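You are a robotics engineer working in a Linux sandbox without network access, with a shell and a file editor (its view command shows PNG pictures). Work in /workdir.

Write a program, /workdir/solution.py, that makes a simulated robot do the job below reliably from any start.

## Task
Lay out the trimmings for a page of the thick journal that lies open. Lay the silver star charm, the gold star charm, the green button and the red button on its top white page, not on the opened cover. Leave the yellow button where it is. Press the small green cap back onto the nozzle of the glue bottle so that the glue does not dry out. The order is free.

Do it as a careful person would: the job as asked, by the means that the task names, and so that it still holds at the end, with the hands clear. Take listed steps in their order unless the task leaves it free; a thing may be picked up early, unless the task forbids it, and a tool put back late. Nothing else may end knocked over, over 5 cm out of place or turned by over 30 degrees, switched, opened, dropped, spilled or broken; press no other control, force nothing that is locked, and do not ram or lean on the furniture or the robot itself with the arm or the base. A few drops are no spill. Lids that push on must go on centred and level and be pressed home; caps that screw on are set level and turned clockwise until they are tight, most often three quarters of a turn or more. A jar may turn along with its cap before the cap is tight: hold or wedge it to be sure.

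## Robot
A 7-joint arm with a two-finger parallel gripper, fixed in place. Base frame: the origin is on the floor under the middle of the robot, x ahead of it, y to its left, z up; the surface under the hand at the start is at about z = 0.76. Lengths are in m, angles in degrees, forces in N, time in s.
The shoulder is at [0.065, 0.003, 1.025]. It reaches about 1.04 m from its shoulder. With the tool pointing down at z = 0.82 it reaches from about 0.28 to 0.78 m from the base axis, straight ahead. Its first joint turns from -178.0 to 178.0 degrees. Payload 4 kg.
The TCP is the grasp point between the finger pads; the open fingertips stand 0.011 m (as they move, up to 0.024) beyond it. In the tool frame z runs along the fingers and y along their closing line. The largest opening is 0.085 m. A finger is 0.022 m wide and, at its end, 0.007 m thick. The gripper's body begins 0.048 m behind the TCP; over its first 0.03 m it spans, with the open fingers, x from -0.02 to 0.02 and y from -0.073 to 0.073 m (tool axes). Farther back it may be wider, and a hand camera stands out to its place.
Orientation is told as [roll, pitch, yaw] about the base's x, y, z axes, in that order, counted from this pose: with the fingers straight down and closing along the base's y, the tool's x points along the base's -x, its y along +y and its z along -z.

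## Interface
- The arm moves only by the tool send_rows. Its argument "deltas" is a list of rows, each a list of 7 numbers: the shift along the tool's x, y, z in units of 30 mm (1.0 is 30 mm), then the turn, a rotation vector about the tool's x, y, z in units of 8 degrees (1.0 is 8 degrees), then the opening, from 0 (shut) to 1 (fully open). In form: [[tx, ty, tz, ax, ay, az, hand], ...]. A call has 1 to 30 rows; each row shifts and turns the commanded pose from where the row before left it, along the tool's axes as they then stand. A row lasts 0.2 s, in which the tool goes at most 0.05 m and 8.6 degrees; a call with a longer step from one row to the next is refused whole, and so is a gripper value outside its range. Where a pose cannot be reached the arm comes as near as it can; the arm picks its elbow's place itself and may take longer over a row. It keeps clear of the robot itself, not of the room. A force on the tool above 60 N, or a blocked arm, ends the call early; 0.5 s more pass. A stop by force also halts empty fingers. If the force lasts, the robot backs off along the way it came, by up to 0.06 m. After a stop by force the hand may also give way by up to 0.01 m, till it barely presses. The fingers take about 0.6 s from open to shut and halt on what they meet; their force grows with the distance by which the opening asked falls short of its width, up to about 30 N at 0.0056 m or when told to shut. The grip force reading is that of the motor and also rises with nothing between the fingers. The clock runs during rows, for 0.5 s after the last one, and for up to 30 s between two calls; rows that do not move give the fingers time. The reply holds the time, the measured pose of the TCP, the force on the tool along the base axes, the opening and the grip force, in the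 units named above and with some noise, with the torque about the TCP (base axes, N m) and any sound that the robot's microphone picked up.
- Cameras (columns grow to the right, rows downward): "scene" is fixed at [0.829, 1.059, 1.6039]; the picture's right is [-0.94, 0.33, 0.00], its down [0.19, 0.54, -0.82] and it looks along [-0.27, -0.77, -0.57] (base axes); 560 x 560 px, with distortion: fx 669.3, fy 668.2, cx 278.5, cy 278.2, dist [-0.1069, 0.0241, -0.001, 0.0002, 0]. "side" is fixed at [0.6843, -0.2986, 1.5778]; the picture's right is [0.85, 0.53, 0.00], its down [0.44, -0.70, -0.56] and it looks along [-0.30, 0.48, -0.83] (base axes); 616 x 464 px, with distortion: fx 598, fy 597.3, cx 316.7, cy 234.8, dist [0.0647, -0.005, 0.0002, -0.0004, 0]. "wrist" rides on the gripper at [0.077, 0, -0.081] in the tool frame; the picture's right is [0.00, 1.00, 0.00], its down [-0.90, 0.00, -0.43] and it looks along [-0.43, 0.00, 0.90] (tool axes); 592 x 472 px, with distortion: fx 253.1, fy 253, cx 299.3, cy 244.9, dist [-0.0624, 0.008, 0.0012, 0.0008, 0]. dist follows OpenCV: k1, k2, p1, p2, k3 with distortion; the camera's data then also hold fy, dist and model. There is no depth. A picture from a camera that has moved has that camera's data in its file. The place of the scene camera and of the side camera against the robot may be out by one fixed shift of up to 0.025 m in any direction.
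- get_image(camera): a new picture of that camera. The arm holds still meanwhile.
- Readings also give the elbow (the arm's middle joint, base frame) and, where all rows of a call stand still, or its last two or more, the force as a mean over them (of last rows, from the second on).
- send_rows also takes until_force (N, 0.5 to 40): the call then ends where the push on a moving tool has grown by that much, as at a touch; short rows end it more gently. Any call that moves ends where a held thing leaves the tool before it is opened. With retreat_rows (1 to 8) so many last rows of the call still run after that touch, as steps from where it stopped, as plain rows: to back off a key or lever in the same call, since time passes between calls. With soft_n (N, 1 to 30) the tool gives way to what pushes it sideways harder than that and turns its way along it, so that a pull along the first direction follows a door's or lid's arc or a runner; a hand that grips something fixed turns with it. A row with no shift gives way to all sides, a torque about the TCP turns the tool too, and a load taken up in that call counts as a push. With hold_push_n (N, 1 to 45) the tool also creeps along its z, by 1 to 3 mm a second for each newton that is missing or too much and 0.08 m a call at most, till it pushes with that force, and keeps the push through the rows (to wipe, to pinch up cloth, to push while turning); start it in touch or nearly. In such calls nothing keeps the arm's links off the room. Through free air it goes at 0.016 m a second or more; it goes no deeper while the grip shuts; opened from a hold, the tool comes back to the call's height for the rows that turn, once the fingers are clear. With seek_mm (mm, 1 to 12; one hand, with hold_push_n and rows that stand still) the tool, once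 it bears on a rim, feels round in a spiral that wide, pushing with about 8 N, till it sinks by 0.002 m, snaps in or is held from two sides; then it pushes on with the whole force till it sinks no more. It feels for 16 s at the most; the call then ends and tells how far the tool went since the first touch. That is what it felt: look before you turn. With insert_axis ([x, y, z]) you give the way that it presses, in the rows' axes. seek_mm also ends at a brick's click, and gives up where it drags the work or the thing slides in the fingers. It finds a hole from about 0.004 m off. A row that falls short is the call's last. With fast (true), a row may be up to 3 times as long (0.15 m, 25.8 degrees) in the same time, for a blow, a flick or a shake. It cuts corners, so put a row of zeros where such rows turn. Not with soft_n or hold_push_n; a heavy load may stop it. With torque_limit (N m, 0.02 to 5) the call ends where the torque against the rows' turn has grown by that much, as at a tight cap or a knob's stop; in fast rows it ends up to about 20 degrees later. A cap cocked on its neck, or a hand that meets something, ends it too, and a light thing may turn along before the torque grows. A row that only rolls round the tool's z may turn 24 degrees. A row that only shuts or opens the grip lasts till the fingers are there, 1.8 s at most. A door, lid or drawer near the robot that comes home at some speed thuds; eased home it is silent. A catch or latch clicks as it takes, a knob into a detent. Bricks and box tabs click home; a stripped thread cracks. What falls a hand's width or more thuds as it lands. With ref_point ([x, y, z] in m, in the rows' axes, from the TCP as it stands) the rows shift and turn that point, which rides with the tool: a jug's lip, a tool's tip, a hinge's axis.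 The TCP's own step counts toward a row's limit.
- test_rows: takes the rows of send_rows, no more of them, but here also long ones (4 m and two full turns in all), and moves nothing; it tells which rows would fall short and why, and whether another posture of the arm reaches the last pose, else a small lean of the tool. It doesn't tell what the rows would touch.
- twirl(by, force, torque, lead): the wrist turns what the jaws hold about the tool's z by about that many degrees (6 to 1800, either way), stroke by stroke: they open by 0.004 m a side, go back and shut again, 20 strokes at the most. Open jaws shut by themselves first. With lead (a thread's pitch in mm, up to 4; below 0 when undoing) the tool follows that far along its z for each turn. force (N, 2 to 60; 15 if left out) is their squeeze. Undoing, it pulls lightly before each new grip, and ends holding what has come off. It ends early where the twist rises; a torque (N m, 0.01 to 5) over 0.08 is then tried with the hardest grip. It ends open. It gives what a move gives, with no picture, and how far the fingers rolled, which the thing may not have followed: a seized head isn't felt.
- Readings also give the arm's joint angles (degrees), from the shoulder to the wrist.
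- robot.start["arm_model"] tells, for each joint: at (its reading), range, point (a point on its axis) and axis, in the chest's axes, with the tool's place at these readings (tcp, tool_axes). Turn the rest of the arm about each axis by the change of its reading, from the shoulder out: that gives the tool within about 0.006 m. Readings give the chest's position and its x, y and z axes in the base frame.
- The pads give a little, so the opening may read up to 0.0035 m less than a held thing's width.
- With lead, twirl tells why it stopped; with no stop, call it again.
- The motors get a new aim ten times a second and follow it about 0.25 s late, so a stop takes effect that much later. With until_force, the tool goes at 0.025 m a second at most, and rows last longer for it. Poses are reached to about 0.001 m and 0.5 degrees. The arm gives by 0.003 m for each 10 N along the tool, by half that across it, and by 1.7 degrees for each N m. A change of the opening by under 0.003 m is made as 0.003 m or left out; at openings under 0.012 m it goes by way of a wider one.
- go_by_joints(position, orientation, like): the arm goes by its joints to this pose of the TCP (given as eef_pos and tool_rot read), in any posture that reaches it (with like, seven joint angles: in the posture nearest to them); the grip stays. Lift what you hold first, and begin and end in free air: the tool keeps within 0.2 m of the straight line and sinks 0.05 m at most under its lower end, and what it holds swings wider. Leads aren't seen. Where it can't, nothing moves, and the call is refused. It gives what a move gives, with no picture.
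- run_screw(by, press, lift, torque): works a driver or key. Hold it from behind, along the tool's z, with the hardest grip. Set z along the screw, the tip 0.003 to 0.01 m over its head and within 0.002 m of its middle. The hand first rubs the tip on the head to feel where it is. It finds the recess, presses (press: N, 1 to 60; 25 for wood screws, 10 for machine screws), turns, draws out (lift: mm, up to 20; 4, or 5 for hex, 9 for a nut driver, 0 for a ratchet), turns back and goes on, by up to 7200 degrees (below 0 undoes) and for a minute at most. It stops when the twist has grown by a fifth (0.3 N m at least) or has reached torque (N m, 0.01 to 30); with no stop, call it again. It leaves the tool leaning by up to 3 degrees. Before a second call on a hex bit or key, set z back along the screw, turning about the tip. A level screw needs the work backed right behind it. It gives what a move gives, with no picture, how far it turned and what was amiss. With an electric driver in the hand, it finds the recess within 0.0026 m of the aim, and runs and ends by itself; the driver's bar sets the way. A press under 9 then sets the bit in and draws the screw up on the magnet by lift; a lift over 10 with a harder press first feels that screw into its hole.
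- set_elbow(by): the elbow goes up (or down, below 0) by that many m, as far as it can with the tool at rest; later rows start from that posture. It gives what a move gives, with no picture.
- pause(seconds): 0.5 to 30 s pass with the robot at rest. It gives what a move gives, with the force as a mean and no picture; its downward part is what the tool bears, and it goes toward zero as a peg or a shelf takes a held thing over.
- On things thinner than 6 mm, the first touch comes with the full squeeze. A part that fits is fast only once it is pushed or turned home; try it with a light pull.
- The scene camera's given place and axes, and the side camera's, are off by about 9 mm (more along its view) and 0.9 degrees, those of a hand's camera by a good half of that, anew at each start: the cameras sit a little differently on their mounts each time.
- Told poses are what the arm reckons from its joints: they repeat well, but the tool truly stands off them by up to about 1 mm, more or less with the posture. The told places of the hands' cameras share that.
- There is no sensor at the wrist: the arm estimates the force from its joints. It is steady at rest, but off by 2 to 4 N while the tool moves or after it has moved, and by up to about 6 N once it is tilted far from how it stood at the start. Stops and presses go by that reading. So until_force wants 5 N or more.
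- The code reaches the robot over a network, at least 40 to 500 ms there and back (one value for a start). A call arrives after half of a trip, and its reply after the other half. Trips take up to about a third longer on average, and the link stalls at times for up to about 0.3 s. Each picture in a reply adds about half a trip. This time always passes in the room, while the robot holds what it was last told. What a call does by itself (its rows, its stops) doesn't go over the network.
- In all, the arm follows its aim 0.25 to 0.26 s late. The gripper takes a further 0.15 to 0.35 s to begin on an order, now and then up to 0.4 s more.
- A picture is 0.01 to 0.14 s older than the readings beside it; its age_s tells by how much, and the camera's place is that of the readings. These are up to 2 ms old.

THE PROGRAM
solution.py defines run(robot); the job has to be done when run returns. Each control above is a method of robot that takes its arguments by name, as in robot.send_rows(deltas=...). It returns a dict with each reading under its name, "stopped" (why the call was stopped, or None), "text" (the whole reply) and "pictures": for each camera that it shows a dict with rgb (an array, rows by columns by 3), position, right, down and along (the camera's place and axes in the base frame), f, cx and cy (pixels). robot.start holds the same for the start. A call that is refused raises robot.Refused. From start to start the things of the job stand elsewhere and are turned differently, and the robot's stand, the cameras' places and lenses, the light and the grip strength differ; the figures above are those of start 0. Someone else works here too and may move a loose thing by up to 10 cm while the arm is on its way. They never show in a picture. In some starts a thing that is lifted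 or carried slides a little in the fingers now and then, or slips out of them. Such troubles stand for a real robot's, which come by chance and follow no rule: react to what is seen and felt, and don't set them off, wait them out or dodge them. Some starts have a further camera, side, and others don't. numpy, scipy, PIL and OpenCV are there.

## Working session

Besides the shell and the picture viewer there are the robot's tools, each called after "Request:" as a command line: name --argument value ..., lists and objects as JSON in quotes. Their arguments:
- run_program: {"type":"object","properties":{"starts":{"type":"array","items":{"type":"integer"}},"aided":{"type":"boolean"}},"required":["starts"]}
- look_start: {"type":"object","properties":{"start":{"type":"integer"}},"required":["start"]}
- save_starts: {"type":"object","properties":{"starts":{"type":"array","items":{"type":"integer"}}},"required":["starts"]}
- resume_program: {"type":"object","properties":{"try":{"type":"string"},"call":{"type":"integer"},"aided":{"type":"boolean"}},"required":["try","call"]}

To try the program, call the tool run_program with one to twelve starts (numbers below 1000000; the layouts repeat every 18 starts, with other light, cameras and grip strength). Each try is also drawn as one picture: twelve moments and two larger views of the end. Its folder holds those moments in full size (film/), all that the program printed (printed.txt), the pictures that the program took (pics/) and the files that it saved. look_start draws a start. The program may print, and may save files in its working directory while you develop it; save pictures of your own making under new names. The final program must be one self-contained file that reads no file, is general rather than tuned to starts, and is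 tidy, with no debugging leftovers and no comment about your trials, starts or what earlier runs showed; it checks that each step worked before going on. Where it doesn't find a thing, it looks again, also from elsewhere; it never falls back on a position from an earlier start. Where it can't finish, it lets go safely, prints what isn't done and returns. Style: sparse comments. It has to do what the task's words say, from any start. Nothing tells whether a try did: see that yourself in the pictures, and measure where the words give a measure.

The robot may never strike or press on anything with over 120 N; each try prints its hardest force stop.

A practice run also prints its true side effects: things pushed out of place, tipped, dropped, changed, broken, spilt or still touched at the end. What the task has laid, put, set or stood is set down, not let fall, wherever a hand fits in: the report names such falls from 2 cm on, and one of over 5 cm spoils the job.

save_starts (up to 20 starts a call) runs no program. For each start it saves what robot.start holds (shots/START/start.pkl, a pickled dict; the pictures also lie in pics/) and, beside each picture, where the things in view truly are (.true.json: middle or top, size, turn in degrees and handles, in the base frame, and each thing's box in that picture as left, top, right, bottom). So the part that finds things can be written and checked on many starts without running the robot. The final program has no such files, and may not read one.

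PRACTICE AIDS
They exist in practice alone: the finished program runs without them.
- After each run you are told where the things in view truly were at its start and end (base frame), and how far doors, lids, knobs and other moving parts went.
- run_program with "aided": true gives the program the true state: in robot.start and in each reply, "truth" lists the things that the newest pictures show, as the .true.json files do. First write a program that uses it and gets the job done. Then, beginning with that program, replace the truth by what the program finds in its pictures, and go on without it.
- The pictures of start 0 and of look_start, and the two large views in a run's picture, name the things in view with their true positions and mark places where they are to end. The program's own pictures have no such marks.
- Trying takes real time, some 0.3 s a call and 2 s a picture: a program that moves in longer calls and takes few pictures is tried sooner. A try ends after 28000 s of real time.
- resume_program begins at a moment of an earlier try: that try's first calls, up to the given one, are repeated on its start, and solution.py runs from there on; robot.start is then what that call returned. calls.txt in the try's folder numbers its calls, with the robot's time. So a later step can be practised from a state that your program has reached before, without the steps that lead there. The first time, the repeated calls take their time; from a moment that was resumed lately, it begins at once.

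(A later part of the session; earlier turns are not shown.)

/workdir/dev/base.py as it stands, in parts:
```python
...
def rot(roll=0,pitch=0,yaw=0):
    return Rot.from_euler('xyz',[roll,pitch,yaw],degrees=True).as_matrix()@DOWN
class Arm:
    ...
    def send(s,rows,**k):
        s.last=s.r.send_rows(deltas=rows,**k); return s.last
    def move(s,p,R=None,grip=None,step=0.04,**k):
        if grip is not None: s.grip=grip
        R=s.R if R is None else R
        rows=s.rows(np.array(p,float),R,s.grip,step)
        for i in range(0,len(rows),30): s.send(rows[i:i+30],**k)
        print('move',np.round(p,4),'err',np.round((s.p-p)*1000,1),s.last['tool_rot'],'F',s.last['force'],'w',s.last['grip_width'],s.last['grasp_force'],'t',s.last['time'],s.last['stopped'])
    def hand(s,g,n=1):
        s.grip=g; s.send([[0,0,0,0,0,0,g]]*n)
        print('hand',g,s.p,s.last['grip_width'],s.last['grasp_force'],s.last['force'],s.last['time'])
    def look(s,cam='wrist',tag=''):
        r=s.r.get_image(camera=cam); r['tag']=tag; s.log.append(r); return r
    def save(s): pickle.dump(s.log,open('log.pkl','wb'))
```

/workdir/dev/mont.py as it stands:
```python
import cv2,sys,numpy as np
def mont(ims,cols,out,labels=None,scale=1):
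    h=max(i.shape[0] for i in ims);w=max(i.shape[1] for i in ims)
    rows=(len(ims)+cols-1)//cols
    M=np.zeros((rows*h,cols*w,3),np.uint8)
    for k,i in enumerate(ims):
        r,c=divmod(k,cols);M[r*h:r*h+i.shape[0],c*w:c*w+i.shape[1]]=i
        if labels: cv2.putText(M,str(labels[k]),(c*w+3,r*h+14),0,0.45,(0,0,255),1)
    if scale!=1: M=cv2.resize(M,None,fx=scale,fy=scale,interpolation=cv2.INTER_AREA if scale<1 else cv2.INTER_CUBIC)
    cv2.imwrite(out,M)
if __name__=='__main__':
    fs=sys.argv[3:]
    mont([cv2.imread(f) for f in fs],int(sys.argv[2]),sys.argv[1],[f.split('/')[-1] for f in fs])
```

View /workdir/v.png

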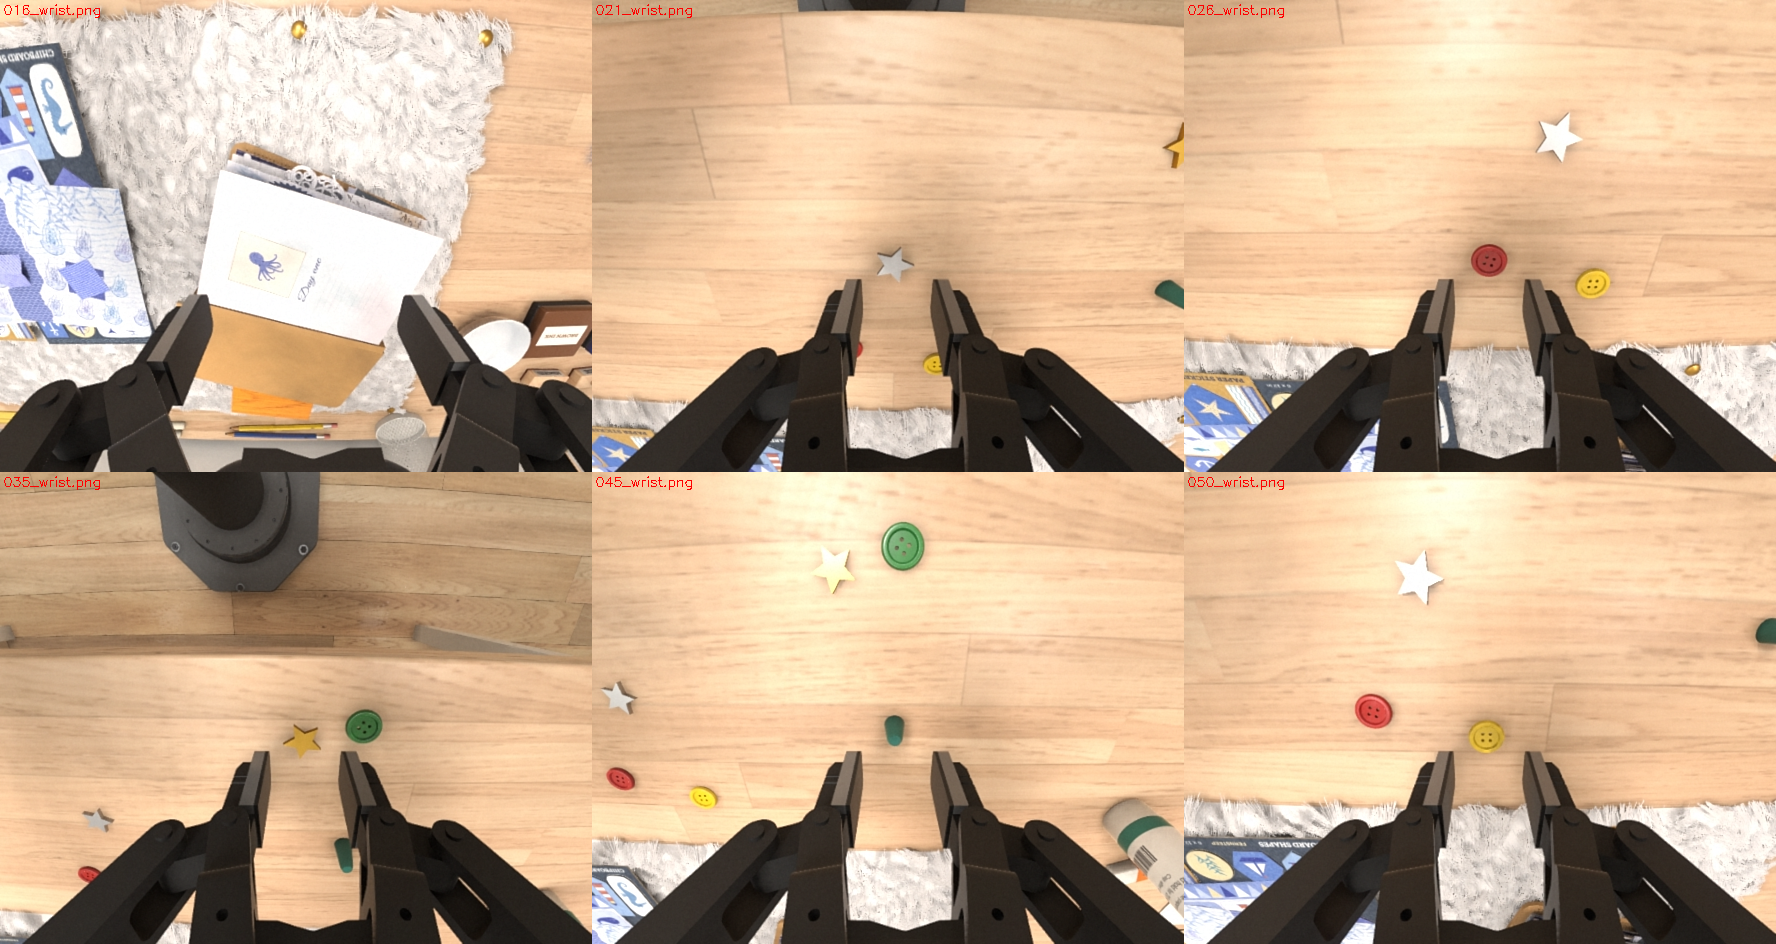

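```bash
cd /workdir; cat > dev/kin.py <<'E'
import numpy as np
from scipy.spatial.transform import Rotation as Rot
class Kin:
    def __init__(s,start):
        m=start['arm_model']
        s.at=np.radians(m['at']); s.pt=np.array(m['point'])+start['chest position']; s.ax=np.array(m['axis']); s.ax/=np.linalg.norm(s.ax,axis=1)[:,None]
        s.tcp=np.array(m['tcp'])+start['chest position']; s.R=np.array(m['tool_axes']).T; s.lim=np.array(m['range'])
    def fk(s,q):
        R=np.eye(3);t=np.zeros(3);P=[];A=[]
        for a,p,d in zip(s.ax,s.pt,np.radians(q)-s.at):
            P.append(R@p+t);A.append(R@a)
            Q=Rot.from_rotvec(a*d).as_matrix()
            t=R@(p-Q@p)+t;R=R@Q
        return R@s.tcp+t,R@s.R,np.array(P),np.array(A)
E
python3 - <<'E'
import sys;sys.path.insert(0,'dev')
from kin import *;import pickle
np.set_printoptions(precision=4,suppress=True)
for s in [0,1,17]:
    d=pickle.load(open(f'shots/{s}/start.pkl','rb'));k=Kin(d)
    for q in [[0]*7,[0,30,0,80,0,70,0],[20,30,0,80,0,70,30]]:
        p,R,P,A=k.fk(q);print(q,p,R.T.round(2).tolist(),Rot.from_matrix(R@np.diag([-1,1,-1])).as_euler('xyz',degrees=True))
        if q[1]==0:print(P,A)
E
```

```text
[0, 0, 0, 0, 0, 0, 0] [0.0599 0.0015 2.0694] [[-1.0, 0.0, -0.0], [-0.0, -1.0, -0.0], [-0.0, -0.0, 1.0]] [-179.9999   -0.0042   -0.0089]
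[[ 0.0598  0.0001  0.8964]
 [ 0.0598 -0.0052  1.0248]
 [ 0.0598 -0.0116  1.2352]
 [ 0.0598 -0.0052  1.4455]
 [ 0.0598  0.0012  1.6539]
 [ 0.0599  0.0013  1.7599]
 [ 0.0599  0.0015  1.9273]] [[ 0.      0.      1.    ]
 [-0.      1.      0.    ]
 [ 0.     -0.     -1.    ]
 [ 0.      1.     -0.    ]
 [ 0.     -0.0001 -1.    ]
 [ 0.      1.     -0.0001]
 [ 0.0001  0.     -1.    ]]
[0, 30, 0, 80, 0, 70, 0] [0.5655 0.0014 0.9721] [[1.0, 0.0, 0.0], [0.0, -1.0, 0.0], [0.0, -0.0, -1.0]] [   0.0037    0.0042 -179.9922]
[20, 30, 0, 80, 0, 70, 30] [0.5346 0.1743 0.9721] [[0.64, 0.77, 0.0], [0.77, -0.64, 0.0], [0.0, -0.0, -1.0]] [   0.0053    0.0018 -129.9922]
[0, 0, 0, 0, 0, 0, 0] [0.0599 0.0014 2.0694] [[-1.0, -0.0, 0.0], [0.0, -1.0, 0.0], [0.0, 0.0, 1.0]] [179.9981   0.0017   0.0012]
[[ 0.06    0.      0.8964]
 [ 0.06   -0.0054  1.0248]
 [ 0.06   -0.0118  1.2352]
 [ 0.06   -0.0054  1.4455]
 [ 0.06    0.0011  1.654 ]
 [ 0.0599  0.0012  1.7599]
 [ 0.0599  0.0014  1.9274]] [[ 0.      0.      1.    ]
 [-0.      1.      0.    ]
 [-0.     -0.     -1.    ]
 [ 0.      1.     -0.    ]
 [-0.0001 -0.0001 -1.    ]
 [-0.0001  1.     -0.    ]
 [-0.     -0.     -1.    ]]
[0, 30, 0, 80, 0, 70, 0] [0.5658 0.0014 0.9722] [[1.0, 0.0, -0.0], [0.0, -1.0, -0.0], [-0.0, 0.0, -1.0]] [  -0.0063   -0.0017 -179.996 ]
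[20, 30, 0, 80, 0, 70, 30] [0.5348 0.1743 0.9722] [[0.64, 0.77, 0.0], [0.77, -0.64, -0.0], [-0.0, 0.0, -1.0]] [  -0.0063    0.0017 -129.996 ]
[0, 0, 0, 0, 0, 0, 0] [0.0601 0.0014 2.0693] [[-1.0, -0.0, 0.0], [0.0, -1.0, 0.0], [0.0, 0.0, 1.0]] [179.9979   0.0048   0.0132]
[[ 0.06    0.0001  0.8963]
 [ 0.06   -0.0052  1.0247]
 [ 0.06   -0.0117  1.2351]
 [ 0.0601 -0.0054  1.4455]
 [ 0.0601  0.001   1.6538]
 [ 0.0601  0.0012  1.7598]
 [ 0.0601  0.0014  1.9273]] [[ 0.      0.      1.    ]
 [-0.0001  1.      0.    ]
 [ 0.      0.     -1.    ]
 [-0.0001  1.     -0.    ]
 [-0.0001  0.     -1.    ]
 [-0.0002  1.     -0.    ]
 [-0.0001 -0.     -1.    ]]
[0, 30, 0, 80, 0, 70, 0] [0.5658 0.0014 0.9721] [[1.0, 0.0, -0.0], [0.0, -1.0, -0.0], [-0.0, 0.0, -1.0]] [  -0.0046   -0.0048 -179.9967]
[20, 30, 0, 80, 0, 70, 30] [0.5348 0.1743 0.9721] [[0.64, 0.77, -0.0], [0.77, -0.64, -0.0], [-0.0, 0.0, -1.0]] [  -0.0063   -0.0018 -129.9967]
```

```bash
cd /workdir; cat dev/base.py > solution.py; cat >> solution.py <<'E'
def run(robot):
    a=Arm(robot)
    T=robot.start['truth']
    def joints(p,rpy):
        q1=np.degrees(np.arctan2(p[1],p[0]-0.06))
        q7=(rpy[2]-180-q1+180)%360-180
        a.last=robot.go_by_joints(position=list(p),orientation=list(rpy),like=[q1,15,0,85,0,80,q7])
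        print('joints',a.last['text'])
    joints([0.45,0.1,1.08],[0,0,180])
    for y in (-0.2,0.1,0.4):
        a.move([0.5,y,1.02],rot(0,0,180)); a.look(tag='survey'); print(a.last['joint angles'])
    for p,R in [([0.62,0.15,1.0],rot(0,-20,180)),([0.62,0.15,1.0],rot(0,0,100)),([0.62,0.15,1.0],rot(0,0,180)),([0.62,0.15,1.0],rot(0,0,260))]:
        a.move(p,R); a.look(tag='page'); print(a.last['joint angles'])
    # the hand seen from outside
    for yaw in (260,215,180,135,90):
        a.move([0.45,0.05,0.9],rot(0,0,yaw),grip=0.4); a.look('scene','hand');a.log[-1]['state']=a.last; a.look('side','hand');a.log[-1]['state']=a.last
    a.move([0.42,0.05,0.83],rot(0,0,180))
    print('still rows')
    for i in range(3):
        a.send([[0,0,0,0,0,0,0.4]]); print(a.p,a.last['tool_rot'],a.last['force'])
    print('corrections')
    for i in range(4): a.move([0.42,0.05,0.83],rot(0,0,180))
    print('small steps')
    for i in range(4):
        a.send([[0,0,0.01,0,0,0,0.4]]); print(a.p,a.last['tool_rot'],a.last['force'])
    for g in (0.4,0.26,0.0):
        a.move([0.42,0.05,0.795],rot(0,0,180),grip=g); a.hand(g,3)
        a.move([0.42,0.05,0.775],rot(0,0,180),step=0.001,until_force=6); print(a.p,a.last['text'])
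        a.hand(g,3)
        for i in range(5):
            a.send([[0,0,-0.02,0,0,0,g]]+[[0,0,0,0,0,0,g]]*3); print(a.p,a.last['tool_rot'],a.last['force'])
    a.move([0.42,0.05,0.9])
    for g in (1.0,0.6,0.4,0.26,0.14,0.0):
        a.hand(g); a.look(tag='fingers'); a.log[-1]['state']=a.last
    a.save()
E
```

```text
(no output)
```

Request:
run_program --starts '[1]' --aided true

```text
start 1: the program ran to its end; ended at 98 s after 82 calls; force stops 0; side effects: none; picture: runs/003_start1/film.png
truly, at the start (base frame, m): star charm middle [0.464, 0.412, 0.761], turned -24.0 degrees; journal's first page top [0.769, 0.149, 0.84], turned 14.0 degrees; button middle [0.457, -0.024, 0.762], turned -141.0 degrees; button middle [0.629, 0.273, 0.762], turned 90.0 degrees; star charm middle [0.408, 0.149, 0.761], turned 11.0 degrees; glue bottle middle [0.535, 0.268, 0.845], turned -75.0 degrees
truly, at the end (base frame, m): star charm middle [0.464, 0.412, 0.761], turned -24.0 degrees; journal's first page top [0.769, 0.149, 0.84], turned 14.0 degrees; button middle [0.457, -0.024, 0.762], turned -141.0 degrees; button middle [0.629, 0.273, 0.762], turned 90.0 degrees; star charm middle [0.408, 0.149, 0.761], turned 11.0 degrees; glue bottle middle [0.535, 0.268, 0.845], turned -75.0 degrees; button middle [0.585, 0.048, 0.762], turned -90.0 degrees; glue cap middle [0.52, 0.198, 0.771], turned -90.0 degrees; journal cover middle [0.656, 0.124, 0.795], turned to 190.0 degrees (shut 0.0, open 190.0); seahorse chipboard shape middle [0.71, -0.051, 0.775], turned -90.0 degrees; lighthouse chipboard shape middle [0.712, -0.08, 0.775], turned -90.0 degrees; sailing boat chipboard shape middle [0.698, -0.117, 0.775], turned -90.0 degrees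; first journal insert middle [0.764, 0.148, 0.833], turned to 15.7 degrees (shut 0.0, open 180.0); kelp chipboard shape middle [0.7, -0.161, 0.775], turned -90.0 degrees; second journal insert middle [0.768, 0.151, 0.806], turned to -0.0 degrees (shut 0.0, open 175.0); third journal insert middle [0.771, 0.152, 0.794], turned to -0.0 degrees (shut 0.0, open 160.0)
truly, parts that move: journal cover turns from 0 (shut) to 190 (open) degrees: 190 at the start, 190 to 190 on the way, 190 at the end; first journal insert turns from 0 (shut) to 180 (open) degrees: 15.7 at the start, 15.7 to 15.7 on the way, 15.7 at the end; second journal insert turns from 0 (shut) to 175 (open) degrees: -0 at the start, -0 to -0 on the way, -0 at the end; third journal insert turns from 0 (shut) to 160 (open) degrees: -0 at the start, -0 to -0 on the way, -0 at the end
, -250.0]
chest position: [0.0, -0.0, 1.0248]
chest axes: [[1.0, 0.0, 0.0], [0.0, 1.0, 0.0], [0.0, 0.0, 1.0]]
stopped in row 13: the force on the tool changed by as much as was asked; the commanded pose now lies on the row's line, as far along as the tool got
hand 0.26 [0.4205 0.0498 0.7841] 0.0217 0.1 [0.8, -0.3, -1.8] 68.0
[0.4205 0.0498 0.7841] [0.4, 0.0, -180.0] [0.8, -0.3, -1.9]
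[0.4206 0.0501 0.785 ] [0.4, 0.0, -180.0] [1.3, -0.3, -2.2]
[0.4207 0.05   0.7862] [0.4, 0.0, -180.0] [1.3, -0.6, -1.9]
[0.4207 0.05   0.7862] [0.4, 0.0, -180.0] [1.3, -0.6, -1.9]
[0.4208 0.0503 0.7872] [0.4, 0.0, -180.0] [0.8, -0.4, -1.8]
move [0.42  0.05  0.795] err [-0.2 -1.  -0.1] [-0.1, 0.0, -180.0] F [1.6, -1.3, -3.6] w 0.0 26.6 t 76.0 None
hand 0.0 [0.4198 0.049  0.7949] 0.0 26.1 [1.6, -1.4, -3.7] 77.2
move [0.42  0.05  0.775] err [-0.3 -1.   8.9] [-0.1, 0.0, -180.0] F [0.8, -0.4, -3.6] w 0.0 26.6 t 80.7 stopped in row 15: the force on the tool changed by as much as was asked; the commanded pose now lies on the row's line, as far along as the tool got
[0.4197 0.049  0.7839] time: 80.7
eef_pos: [0.4197, 0.049, 0.7839]
tool_rot: [-0.1, 0.0, -180.0]
force: [0.8, -0.4, -3.6]
moment: [0.02, 0.0, 0.14]
grip_width: 0.0
grasp_force: 26.6
joint angles: [2.7, 33.3, -6.5, 121.6, 8.1, 25.5, -15.5]
elbow: [0.291, 0.0051, 1.377]
joints allow a turn about the tool's z of: [230.0, -250.0]
chest position: [0.0, -0.0, 1.0248]
chest axes: [[1.0, 0.0, 0.0], [0.0, 1.0, 0.0], [0.0, 0.0, 1.0]]
stopped in row 15: the force on the tool changed by as much as was asked; the commanded pose now lies on the row's line, as far along as the tool got
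hand 0.0 [0.4198 0.049  0.784 ] 0.0 26.7 [0.9, -0.5, -4.2] 81.9
[0.4198 0.049  0.784 ] [-0.1, 0.0, -180.0] [0.8, -0.6, -4.2]
[0.4197 0.0491 0.7849] [-0.1, 0.0, -180.0] [0.9, -0.2, -4.7]
[0.4198 0.0491 0.786 ] [-0.1, 0.0, -180.0] [1.0, -0.1, -5.2]
[0.4197 0.0492 0.786 ] [-0.1, 0.0, -180.0] [1.0, -0.1, -5.3]
[0.4197 0.0492 0.7869] [-0.1, 0.0, -180.0] [0.9, -0.2, -5.2]
move [0.42 0.05 0.9 ] err [0.1 0.2 0.4] [-0.1, 0.2, -180.0] F [-0.2, 1.6, -1.1] w 0.0 26.7 t 89.9 None
hand 1.0 [0.4202 0.0501 0.9001] 0.0853 0.1 [-0.2, 1.7, -0.8] 91.4
hand 0.6 [0.4202 0.0501 0.9001] 0.0512 0.0 [-0.2, 1.6, -0.8] 92.8
hand 0.4 [0.4202 0.0501 0.9001] 0.0344 0.1 [-0.2, 1.7, -0.8] 93.9
hand 0.26 [0.4202 0.0501 0.9001] 0.0223 0.0 [-0.2, 1.7, -0.8] 95.1
hand 0.14 [0.4202 0.0501 0.9001] 0.0124 0.1 [-0.2, 1.6, -0.8] 96.4
hand 0.0 [0.4202 0.0501 0.9001] 0.0 23.2 [-0.3, 1.7, -0.8] 97.4
```

```bash
cd /workdir; cat runs/003*/printed.txt | grep -v -E '^(chest|elbow|moment)' | head -130
```

```text
joints time: 7.3
eef_pos: [0.4498, 0.1003, 1.0798]
tool_rot: [0.1, -0.2, -180.0]
force: [0.3, -0.1, 0.3]
grip_width: 0.0853
grasp_force: 0.0
joint angles: [15.4, 12.6, 1.5, 85.8, -0.3, 81.8, -13.9]
move [ 0.5  -0.2   1.02] err [0.4 0.5 0.7] [0.0, 0.3, -179.9] F [-0.1, -0.1, -0.5] w 0.0853 0.0 t 10.2 None
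[-17.2, 24.9, 11.5, 79.4, -5.1, 75.9, 29.0]
move [0.5  0.1  1.02] err [ 1.  -1.2 -0.1] [0.0, -0.2, 180.0] F [-1.0, 1.0, 0.9] w 0.0853 0.2 t 13.2 None
[14.8, 21.0, 3.5, 85.2, -1.3, 74.0, -11.2]
move [0.5  0.4  1.02] err [0.5 0.6 0.3] [-0.2, -0.2, 180.0] F [-0.1, -1.0, 0.2] w 0.0853 0.0 t 16.4 None
[42.1, 41.9, 0.1, 49.5, -0.3, 88.6, -42.0]
move [0.62 0.15 1.  ] err [-8.  12.8  0.4] [0.1, -18.5, -179.9] F [0.6, 0.0, -1.5] w 0.0853 0.0 t 18.7 None
[12.8, 59.2, -6.8, 21.4, 0.6, 117.4, -17.0]
move [0.62 0.15 1.  ] err [ 0.1 -0.1  0.2] [-0.1, -0.3, 99.5] F [-0.7, 0.0, -0.1] w 0.0853 0.0 t 21.6 None
[19.2, 39.4, 9.8, 58.1, -6.6, 82.8, -91.3]
move [0.62 0.15 1.  ] err [ 0.3 -0.5  0.7] [0.3, 0.2, -179.8] F [-1.9, 1.5, -1.8] w 0.0853 0.1 t 24.4 None
[11.6, 39.9, -7.4, 57.5, 5.0, 82.9, -17.7]
move [0.62 0.15 1.  ] err [-0.2  0.7 -0.3] [-0.1, 0.0, -99.8] F [0.2, -2.5, -1.6] w 0.0853 0.0 t 27.0 None
[4.2, 41.9, -24.5, 56.9, 16.1, 84.2, 55.6]
move [0.45 0.05 0.9 ] err [-0.6 -0.2  0.7] [0.2, 0.0, -99.9] F [-0.3, 0.1, -0.6] w 0.0335 0.0 t 28.9 None
move [0.45 0.05 0.9 ] err [ 0.2  0.5 -0.3] [-0.2, -0.2, -145.3] F [1.5, 0.5, -3.0] w 0.0335 0.1 t 30.8 None
move [0.45 0.05 0.9 ] err [ 0.  -0.6  0.3] [0.1, 0.0, -179.9] F [-0.4, -0.7, 1.3] w 0.0335 0.0 t 32.5 None
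move [0.45 0.05 0.9 ] err [ 0.1  0.6 -0.3] [0.0, -0.2, 134.7] F [1.3, 0.6, 1.2] w 0.0335 0.1 t 34.5 None
move [0.45 0.05 0.9 ] err [ 0.2 -0.1  1.2] [0.0, 0.2, 90.2] F [1.0, -0.7, -1.1] w 0.0335 0.1 t 36.4 None
move [0.42 0.05 0.83] err [-0.7 -0.1 -0.3] [-0.3, 0.0, -179.9] F [0.2, 0.3, -0.4] w 0.0335 0.0 t 39.5 None
still rows
[0.4195 0.0498 0.83  ] [-0.3, 0.0, 179.9] [0.1, 0.4, -0.3]
[0.4195 0.0498 0.83  ] [-0.3, 0.0, 179.9] [0.1, 0.4, -0.4]
[0.4195 0.0498 0.83  ] [-0.3, 0.0, 179.9] [0.1, 0.5, -0.4]
corrections
move [0.42 0.05 0.83] err [ 0.7 -0.3  0.1] [0.2, -0.1, 179.9] F [0.2, 0.3, -2.1] w 0.0335 0.1 t 42.5 None
move [0.42 0.05 0.83] err [-0.5 -0.3 -0.2] [0.2, -0.1, 179.9] F [0.2, 0.1, -2.5] w 0.0335 0.0 t 43.3 None
move [0.42 0.05 0.83] err [ 0.5  0.8 -0.1] [-0.1, 0.3, -179.7] F [-0.2, 0.6, -2.8] w 0.0335 0.0 t 44.0 None
move [0.42 0.05 0.83] err [-0.5 -0.4 -0.1] [-0.1, -0.1, 179.9] F [-0.2, 1.5, -3.4] w 0.0335 0.0 t 44.8 None
small steps
[0.4196 0.0496 0.8298] [-0.1, 0.0, -180.0] [-0.6, 1.6, -3.3]
[0.4197 0.0496 0.8299] [-0.1, 0.0, -180.0] [-0.6, 1.6, -3.2]
[0.4197 0.0496 0.8298] [-0.1, 0.0, -180.0] [-0.6, 1.5, -3.2]
[0.4198 0.0496 0.829 ] [-0.1, 0.0, -180.0] [-0.7, 2.0, -3.2]
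move [0.42  0.05  0.795] err [-0.4  0.5  0. ] [-0.1, -0.1, -180.0] F [-0.6, -0.7, -1.1] w 0.0335 0.1 t 48.5 None
hand 0.4 [0.4196 0.0505 0.7954] 0.0335 0.0 [-0.5, -0.9, -1.0] 49.7
move [0.42  0.05  0.775] err [-0.4  0.4  8.1] [-0.1, -0.1, -180.0] F [-0.2, 0.7, -1.6] w 0.0335 0.1 t 53.5 stopped in row 16: the force on the tool changed by as much as was asked; the commanded pose now lies on the row's line, as far along as the tool got
[0.4196 0.0504 0.7831] time: 53.5
eef_pos: [0.4196, 0.0504, 0.7831]
tool_rot: [-0.1, -0.1, -180.0]
force: [-0.2, 0.7, -1.6]
grip_width: 0.0335
grasp_force: 0.1
joint angles: [2.9, 33.5, -6.5, 121.6, 8.2, 25.4, -15.8]
joints allow a turn about the tool's z of: [230.0, -250.0]
stopped in row 16: the force on the tool changed by as much as was asked; the commanded pose now lies on the row's line, as far along as the tool got
hand 0.4 [0.4197 0.0504 0.7832] 0.0335 0.1 [-0.2, 0.6, -1.8] 54.6
[0.4197 0.0504 0.7832] [-0.1, 0.0, -180.0] [-0.2, 0.6, -1.9]
[0.4198 0.0504 0.7842] [-0.1, 0.0, -180.0] [0.6, 0.5, -2.5]
[0.4196 0.0504 0.7853] [-0.1, 0.0, -180.0] [0.3, 0.4, -2.3]
[0.4195 0.0504 0.7852] [-0.1, 0.0, -180.0] [0.3, 0.5, -2.2]
[0.4194 0.0505 0.7862] [-0.1, 0.0, -180.0] [0.7, 0.6, -2.7]
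move [0.42  0.05  0.795] err [ 0.7 -0.7 -0.4] [-0.1, 0.0, -180.0] F [2.1, 0.4, -2.4] w 0.0217 0.0 t 62.6 None
hand 0.26 [0.4206 0.0493 0.7945] 0.0217 0.1 [2.2, 0.4, -2.4] 63.7
move [0.42  0.05  0.775] err [ 0.5 -0.2  9.1] [0.4, 0.0, -180.0] F [0.8, -0.4, -1.7] w 0.0217 0.0 t 66.9 stopped in row 13: the force on the tool changed by as much as was asked; the commanded pose now lies on the row's line, as far along as the tool got
[0.4205 0.0498 0.7841] time: 66.9
eef_pos: [0.4205, 0.0498, 0.7841]
tool_rot: [0.4, 0.0, -180.0]
force: [0.8, -0.4, -1.7]
grip_width: 0.0217
grasp_force: 0.0
joint angles: [3.6, 33.4, -6.0, 121.3, 8.5, 25.8, -16.3]
joints allow a turn about the tool's z of: [230.0, -250.0]
stopped in row 13: the force on the tool changed by as much as was asked; the commanded pose now lies on the row's line, as far along as the tool got
hand 0.26 [0.4205 0.0498 0.7841] 0.0217 0.1 [0.8, -0.3, -1.8] 68.0
[0.4205 0.0498 0.7841] [0.4, 0.0, -180.0] [0.8, -0.3, -1.9]
[0.4206 0.0501 0.785 ] [0.4, 0.0, -180.0] [1.3, -0.3, -2.2]
[0.4207 0.05   0.7862] [0.4, 0.0, -180.0] [1.3, -0.6, -1.9]
[0.4207 0.05   0.7862] [0.4, 0.0, -180.0] [1.3, -0.6, -1.9]
[0.4208 0.0503 0.7872] [0.4, 0.0, -180.0] [0.8, -0.4, -1.8]
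move [0.42  0.05  0.795] err [-0.2 -1.  -0.1] [-0.1, 0.0, -180.0] F [1.6, -1.3, -3.6] w 0.0 26.6 t 76.0 None
hand 0.0 [0.4198 0.049  0.7949] 0.0 26.1 [1.6, -1.4, -3.7] 77.2
move [0.42  0.05  0.775] err [-0.3 -1.   8.9] [-0.1, 0.0, -180.0] F [0.8, -0.4, -3.6] w 0.0 26.6 t 80.7 stopped in row 15: the force on the tool changed by as much as was asked; the commanded pose now lies on the row's line, as far along as the tool got
[0.4197 0.049  0.7839] time: 80.7
eef_pos: [0.4197, 0.049, 0.7839]
tool_rot: [-0.1, 0.0, -180.0]
force: [0.8, -0.4, -3.6]
grip_width: 0.0
grasp_force: 26.6
joint angles: [2.7, 33.3, -6.5, 121.6, 8.1, 25.5, -15.5]
joints allow a turn about the tool's z of: [230.0, -250.0]
stopped in row 15: the force on the tool changed by as much as was asked; the commanded pose now lies on the row's line, as far along as the tool got
hand 0.0 [0.4198 0.049  0.784 ] 0.0 26.7 [0.9, -0.5, -4.2] 81.9
[0.4198 0.049  0.784 ] [-0.1, 0.0, -180.0] [0.8, -0.6, -4.2]
[0.4197 0.0491 0.7849] [-0.1, 0.0, -180.0] [0.9, -0.2, -4.7]
[0.4198 0.0491 0.786 ] [-0.1, 0.0, -180.0] [1.0, -0.1, -5.2]
[0.4197 0.0492 0.786 ] [-0.1, 0.0, -180.0] [1.0, -0.1, -5.3]
[0.4197 0.0492 0.7869] [-0.1, 0.0, -180.0] [0.9, -0.2, -5.2]
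move [0.42 0.05 0.9 ] err [0.1 0.2 0.4] [-0.1, 0.2, -180.0] F [-0.2, 1.6, -1.1] w 0.0 26.7 t 89.9 None
hand 1.0 [0.4202 0.0501 0.9001] 0.0853 0.1 [-0.2, 1.7, -0.8] 91.4
hand 0.6 [0.4202 0.0501 0.9001] 0.0512 0.0 [-0.2, 1.6, -0.8] 92.8
hand 0.4 [0.4202 0.0501 0.9001] 0.0344 0.1 [-0.2, 1.7, -0.8] 93.9
hand 0.26 [0.4202 0.0501 0.9001] 0.0223 0.0 [-0.2, 1.7, -0.8] 95.1
hand 0.14 [0.4202 0.0501 0.9001] 0.0124 0.1 [-0.2, 1.6, -0.8] 96.4
hand 0.0 [0.4202 0.0501 0.9001] 0.0 23.2 [-0.3, 1.7, -0.8] 97.4
```

```bash
cd /workdir; ls runs/003_start1/pics/*.png | xargs -n1 basename | tr '\n' ' '; P=runs/003_start1/pics; python3 dev/mont.py v.png 3 $(ls $P/*wrist.png | sed -n '2,5p;7,8p')
python3 - <<'E'
import pickle,cv2,numpy as np,sys
sys.path.insert(0,'/workdir/dev')
from mont import mont
from base import rot
L=pickle.load(open('/workdir/runs/003_start1/log.pkl','rb'))
def proj(c,P):
    R=np.array([c['right'],c['down'],c['along']]);K=np.array([[c['f'],0,c['cx']],[0,c['fy'],c['cy']],[0,0,1]])
    return cv2.projectPoints((np.array(P,float)-c['position'])@R.T,np.zeros(3),np.zeros(3),K,c['dist'])[0].reshape(-1,2)
ims={'scene':[],'side':[]}
for r in L:
    if r['tag']!='hand':continue
    for n,c in r['pictures'].items():
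        p=np.array(r['state']['eef_pos']);R=rot(*r['state']['tool_rot'])
        u=proj(c,[p+[0,0,0.08]])[0].astype(int)
        im=cv2.copyMakeBorder(c['rgb'][:,:,::-1],100,100,100,100,0)[u[1]:u[1]+200,u[0]+20:u[0]+180]
        ims[n].append(cv2.resize(im,None,fx=2.4,fy=2.4,interpolation=cv2.INTER_CUBIC))
        print(n,c['position'])
mont(ims['scene']+ims['side'],5,'/workdir/v2.png')
E
```

```text
000_scene.png 000_side.png 000_wrist.png 004_wrist.png 007_wrist.png 009_wrist.png 012_wrist.png 014_wrist.png 017_wrist.png 019_wrist.png 021_scene.png 022_side.png 024_scene.png 025_side.png 027_scene.png 028_side.png 030_scene.png 031_side.png 033_scene.png 034_side.png 086_wrist.png 088_wrist.png 090_wrist.png 092_wrist.png 094_wrist.png 097_wrist.png scene [1.0813 0.0913 1.5363]
side [0.7991 0.6496 1.5369]
scene [1.0813 0.0913 1.5363]
side [0.7991 0.6496 1.5369]
scene [1.0813 0.0913 1.5363]
side [0.7991 0.6496 1.5369]
scene [1.0813 0.0913 1.5363]
side [0.7991 0.6496 1.5369]
scene [1.0813 0.0913 1.5363]
side [0.7991 0.6496 1.5369]
```

View /workdir/v.png

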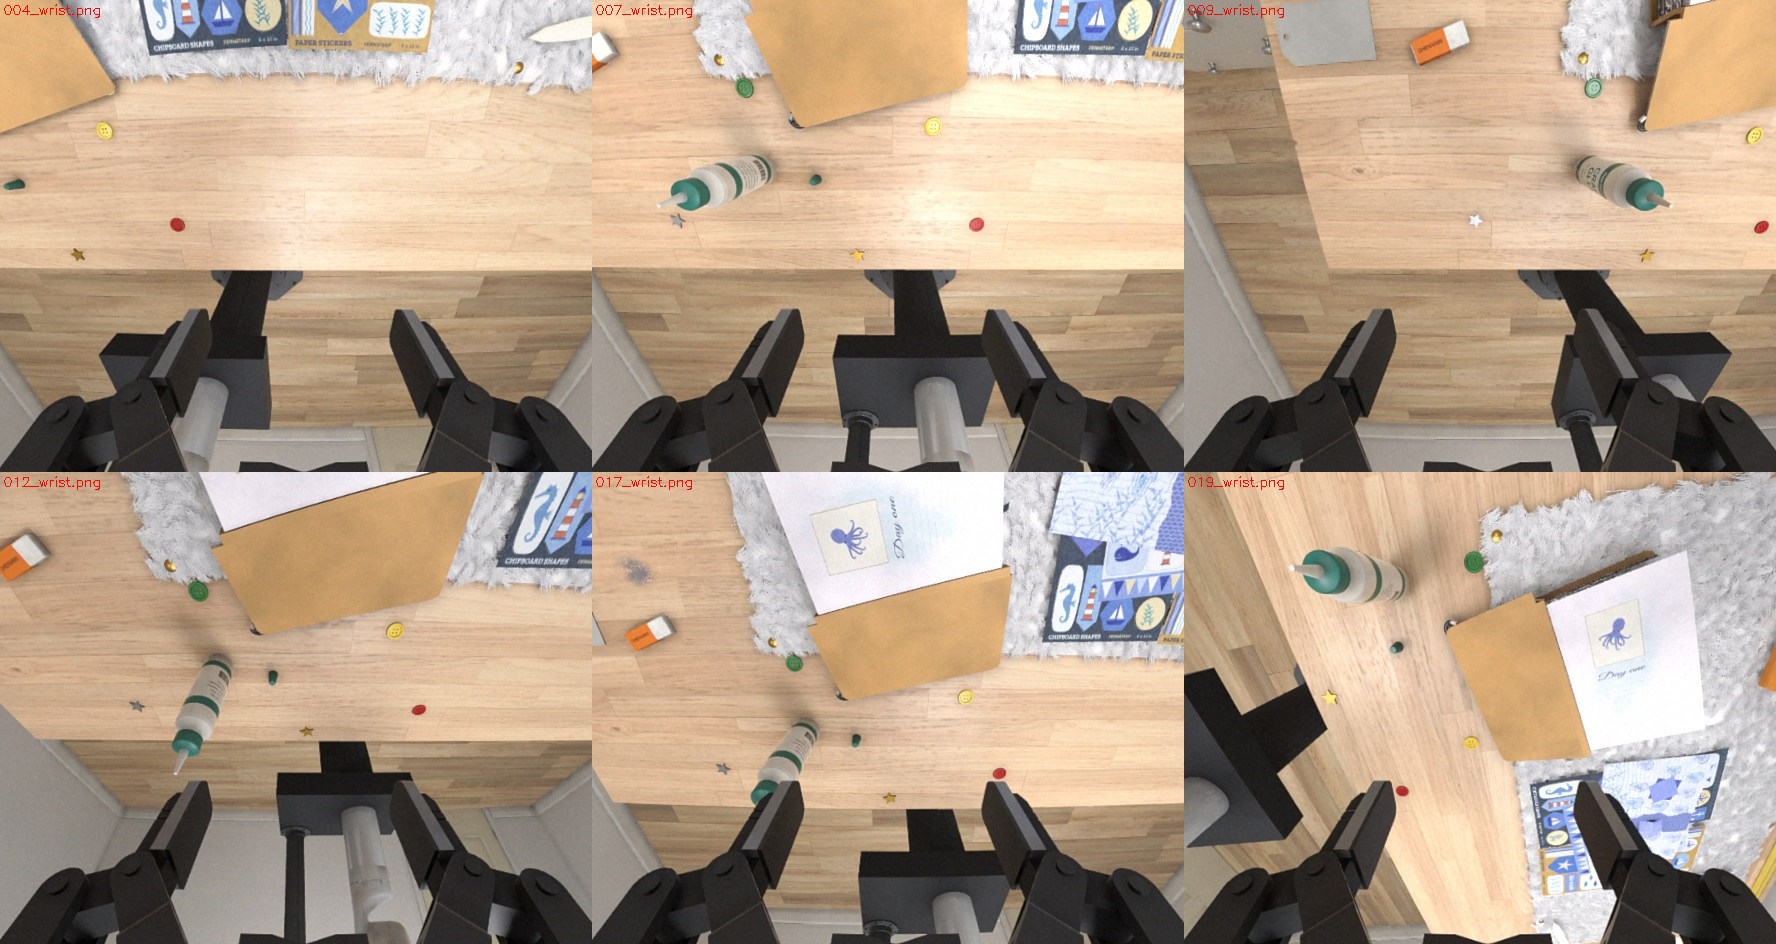

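View /workdir/v2.png

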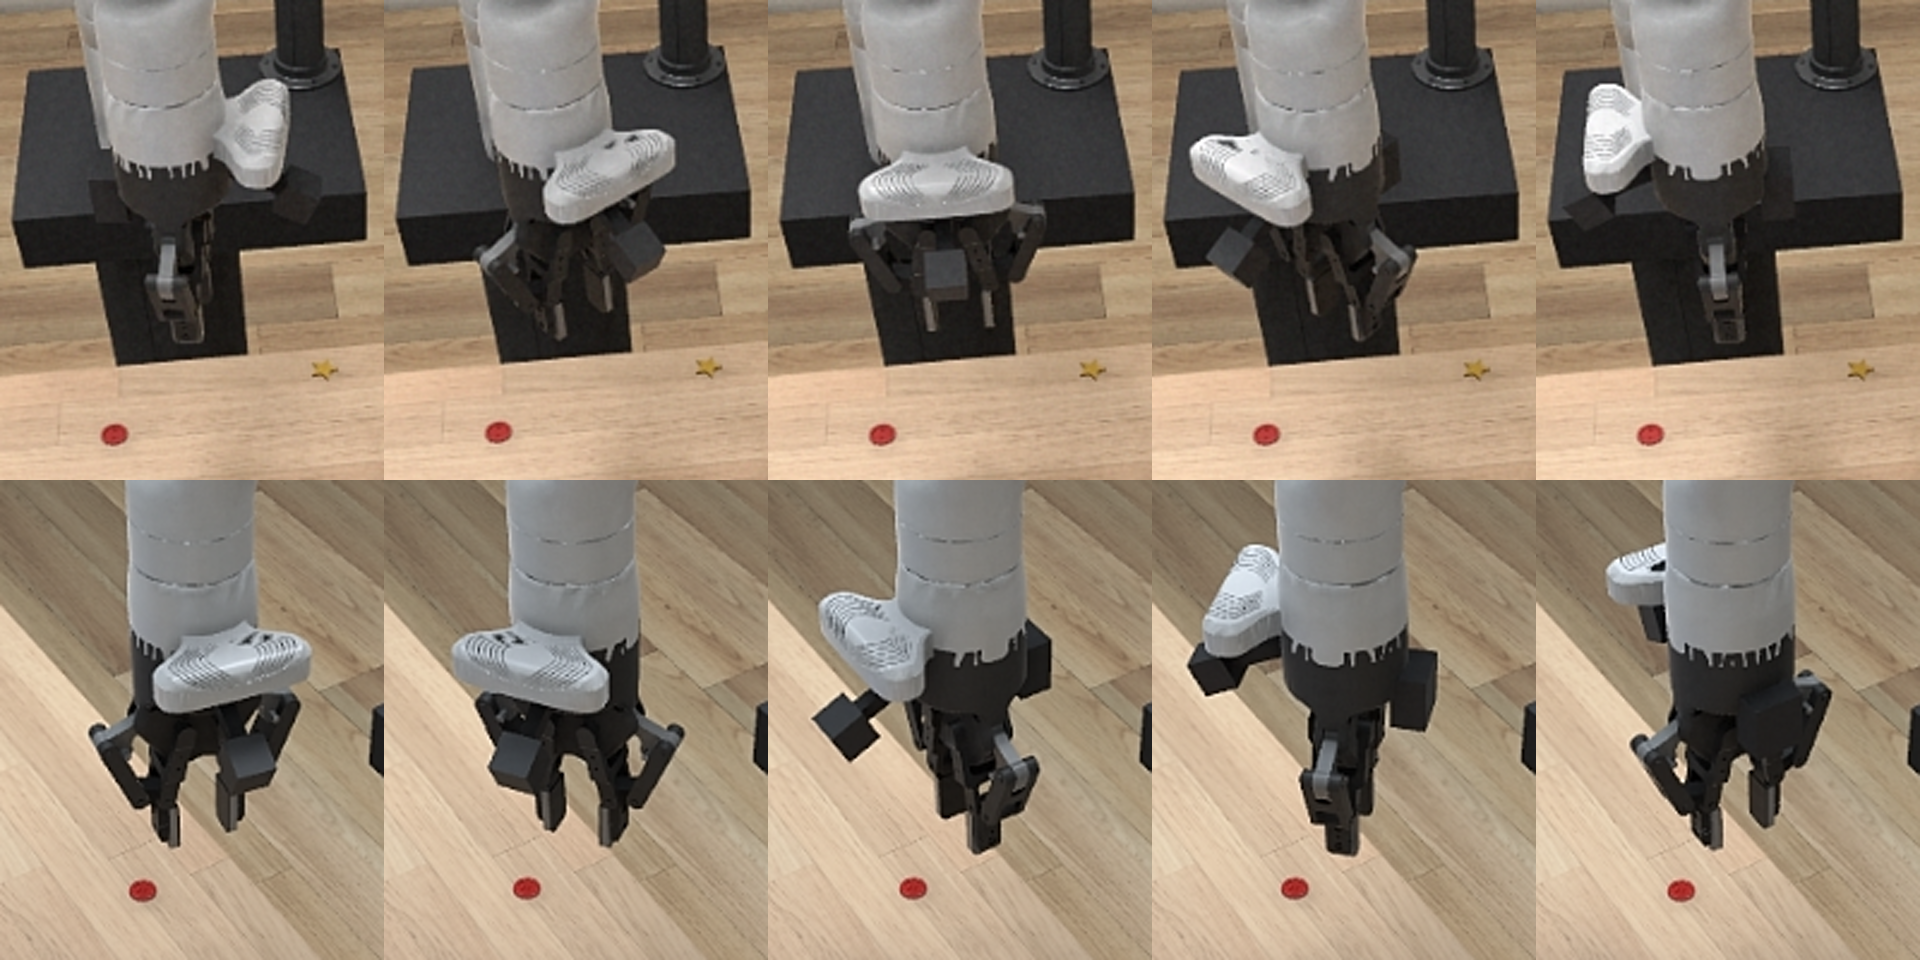

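```bash
cd /workdir; cat dev/base.py > solution.py; cat >> solution.py <<'E'
def run(robot):
    a=Arm(robot)
    def joints(p,rpy):
        q1=np.degrees(np.arctan2(p[1],p[0]-0.06))
        q7=(rpy[2]-180-q1+180)%360-180
        a.last=robot.go_by_joints(position=list(p),orientation=list(rpy),like=[q1,15,0,85,0,80,q7])
    def tr(r,names=('cap','bottle','insert','page','button','star')):
        for t in r['truth']:
            if any(n in t['name'] for n in names) and not t['name'].startswith(('second','third')): print('     T',{k:v for k,v in t.items() if k in('name','centre','top','tilt','yaw','now','foot_top_z')})
    def still(n,**k):
        a.send([[0,0,0,0,0,0,a.grip]]*n,**k); print('still',k,a.p,a.last['force'],a.last['grip_width'],a.last['stopped'],a.last['time'],[l for l in a.last['text'].split('\n')[11:]])
    joints([0.5,0.1,1.05],[0,0,180])
    # red button onto the page
    R=rot(0,0,180)
    a.move([0.457,-0.024,0.95],R,grip=0.38)
    a.move([0.457,-0.024,0.795],R); a.look(tag='pre')
    a.move([0.457,-0.024,0.775],R,step=0.002,until_force=6)
    a.hand(0.0); a.look(tag='gripped')
    a.move([0.457,-0.024,0.9],R); tr(a.look(tag='lifted'),['button'])
    Rp=Rot.from_rotvec(np.radians(15.7)*np.array([-0.242,-0.970,0])*np.array([-1,1,1])).as_matrix()
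    n=Rp[:,2]; print('normal',n)
    spot=np.array([0.769,0.149,0.84])+Rp@np.array([-0.0,-0.04,0])
    a.move(spot+n*0.08,Rp@R); tr(a.look(tag='over'),['insert','page'])
    a.move(spot+n*0.03,Rp@R)
    for d in (0.027,0.025,0.024,0.023,0.022,0.020,0.018,0.015):
        a.move(spot+n*d,Rp@R); still(3); tr(a.look(tag='down'),['insert'])
    a.hand(0.33); a.move(spot+n*0.08,Rp@R,step=0.01); tr(a.look(tag='laid'),['insert','page','button'])
    a.move([0.6,0.1,1.0],R)
    # cap
    R=rot(0,0,200)
    a.move([0.52,0.198,1.0],R,grip=0.3)
    a.move([0.52,0.198,0.83],R); a.look(tag='cap')
    a.move([0.52,0.198,0.789],R,step=0.01); a.look(tag='cap')
    a.hand(0.0); a.look(tag='cap')
    a.move([0.52,0.198,1.0],R); tr(a.look(tag='cap'),['cap'])
    a.move([0.535,0.268,0.975],R); tr(a.look(tag='cap'),['cap','bottle'])
    a.move([0.535,0.268,0.962],R); a.look(tag='cap')
    a.move([0.535,0.268,0.93],R,step=0.002,until_force=6); print(a.last['text'].split('\n')[11:]); tr(a.look(tag='cap'),['cap','bottle'])
    for f in (8,15,25,35,45):
        still(10,hold_push_n=f); tr(a.look(tag='cap'),['cap','bottle'])
    a.hand(0.3); a.move([0.535,0.268,0.99],R); tr(a.look(tag='cap'),['cap','bottle']); a.look('scene');a.look('side')
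    a.save()
E
```

```text
(no output)
```

Request:
run_program --starts '[1]' --aided true

```text
start 1: the program ran to its end; ended at 72 s after 70 calls; force stops 0; side effects: none; picture: runs/004_start1/film.png
truly, at the start (base frame, m): star charm middle [0.464, 0.412, 0.761], turned -24.0 degrees; journal's first page top [0.769, 0.149, 0.84], turned 14.0 degrees; button middle [0.457, -0.024, 0.762], turned -141.0 degrees; button middle [0.629, 0.273, 0.762], turned 90.0 degrees; star charm middle [0.408, 0.149, 0.761], turned 11.0 degrees; glue bottle middle [0.535, 0.268, 0.845], turned -75.0 degrees
truly, at the end (base frame, m): star charm middle [0.464, 0.412, 0.761], turned -24.0 degrees; journal's first page top [0.773, 0.151, 0.825], turned 14.0 degrees; button middle [0.771, 0.111, 0.827], turned -141.0 degrees; button middle [0.629, 0.273, 0.762], turned 90.0 degrees; star charm middle [0.408, 0.149, 0.761], turned 11.0 degrees; glue bottle middle [0.537, 0.269, 0.845], turned -75.0 degrees; glue cap middle [0.537, 0.269, 0.924], turned -92.0 degrees; journal cover middle [0.654, 0.123, 0.808], turned to 190.0 degrees (shut 0.0, open 190.0); first journal insert middle [0.767, 0.149, 0.82], turned to 2.7 degrees (shut 0.0, open 180.0); button middle [0.585, 0.048, 0.762], turned -90.0 degrees; eraser middle [0.67, 0.45, 0.766], turned -70.0 degrees; second journal insert middle [0.768, 0.151, 0.806], turned to -0.0 degrees (shut 0.0, open 175.0); third journal insert middle [0.771, 0.152, 0.794], turned to -0.0 degrees (shut 0.0, open 160.0); journal middle [0.771, 0.145, 0.78], turned -1.0 degrees; blank hang tag middle [0.685, 0.58, 0.761], turned -88.0 degrees; seahorse chipboard shape middle [0.71, -0.051, 0.775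], turned -90.0 degrees
truly, parts that move: journal cover turns from 0 (shut) to 190 (open) degrees: 190 at the start, 190 to 190 on the way, 190 at the end; first journal insert turns from 0 (shut) to 180 (open) degrees: 15.7 at the start, 2.7 to 15.7 on the way, 2.7 at the end; second journal insert turns from 0 (shut) to 175 (open) degrees: -0 at the start, -0 to -0 on the way, -0 at the end; third journal insert turns from 0 (shut) to 160 (open) degrees: -0 at the start, -0 to -0 on the way, -0 at the end
0, 0.0002], [0.0, 1.0, 0.0001], [-0.0002, -0.0001, 1.0]]']
     T {'name': 'glue bottle', 'centre': [0.535, 0.268, 0.845], 'yaw': -75.0, 'tilt': 0, 'foot_top_z': [0.76, 0.93]}
     T {'name': 'glue cap', 'centre': [0.536, 0.269, 0.923], 'yaw': -91.0, 'tilt': 1, 'foot_top_z': [0.913, 0.934]}
still {'hold_push_n': 15} [0.5367 0.2687 0.9413] [-2.8, -1.3, 14.8] 0.0115 None 60.8 ['chest position: [-0.0003, -0.0002, 1.0248]', 'chest axes: [[1.0, 0.0, 0.0003], [0.0, 1.0, 0.0002], [-0.0003, -0.0002, 1.0]]', 'heard: snap']
     T {'name': 'glue bottle', 'centre': [0.536, 0.269, 0.845], 'yaw': -75.0, 'tilt': 1, 'foot_top_z': [0.76, 0.93]}
     T {'name': 'glue cap', 'centre': [0.537, 0.269, 0.922], 'yaw': -91.0, 'tilt': 1, 'foot_top_z': [0.912, 0.933]}
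still {'hold_push_n': 25} [0.5376 0.2693 0.9413] [-2.8, -2.4, 24.9] 0.0115 None 63.4 ['chest position: [-0.0005, -0.0003, 1.0248]', 'chest axes: [[1.0, 0.0, 0.0005], [0.0, 1.0, 0.0003], [-0.0005, -0.0003, 1.0]]']
     T {'name': 'glue bottle', 'centre': [0.537, 0.269, 0.845], 'yaw': -75.0, 'tilt': 1, 'foot_top_z': [0.76, 0.931]}
     T {'name': 'glue cap', 'centre': [0.538, 0.27, 0.922], 'yaw': -91.0, 'tilt': 0, 'foot_top_z': [0.912, 0.933]}
still {'hold_push_n': 35} [0.5391 0.2707 0.9406] [-3.4, -2.3, 35.9] 0.0121 None 66.1 ['chest position: [-0.0007, -0.0004, 1.0247]', 'chest axes: [[1.0, 0.0, 0.0007], [0.0, 1.0, 0.0004], [-0.0007, -0.0004, 1.0]]']
     T {'name': 'glue bottle', 'centre': [0.538, 0.27, 0.845], 'yaw': -75.0, 'tilt': 2, 'foot_top_z': [0.76, 0.931]}
     T {'name': 'glue cap', 'centre': [0.54, 0.272, 0.923], 'yaw': -92.0, 'tilt': 2, 'foot_top_z': [0.912, 0.934]}
still {'hold_push_n': 45} [0.5407 0.271  0.9283] [-2.2, -4.7, 44.8] 0.0133 None 68.7 ['chest position: [-0.0008, -0.0005, 1.0247]', 'chest axes: [[1.0, 0.0, 0.0009], [0.0, 1.0, 0.0005], [-0.0009, -0.0005, 1.0]]']
     T {'name': 'glue bottle', 'centre': [0.538, 0.27, 0.845], 'yaw': -75.0, 'tilt': 2, 'foot_top_z': [0.759, 0.931]}
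     T {'name': 'glue cap', 'centre': [0.54, 0.271, 0.922], 'yaw': -93.0, 'tilt': 1, 'foot_top_z': [0.911, 0.933]}
hand 0.3 [0.5415 0.2712 0.9298] 0.026 0.1 [1.1, -1.8, -0.1] 70.8
move [0.535 0.268 0.99 ] err [ -4.8  -2.3 -32.8] [0.0, -2.1, -159.6] F [1.1, 0.1, -1.2] w 0.026 0.1 t 71.7 None
     T {'name': 'glue bottle', 'centre': [0.537, 0.269, 0.845], 'yaw': -75.0, 'tilt': 0, 'foot_top_z': [0.76, 0.93]}
     T {'name': 'glue cap', 'centre': [0.537, 0.269, 0.924], 'yaw': -92.0, 'tilt': 0, 'foot_top_z': [0.913, 0.934]}
```

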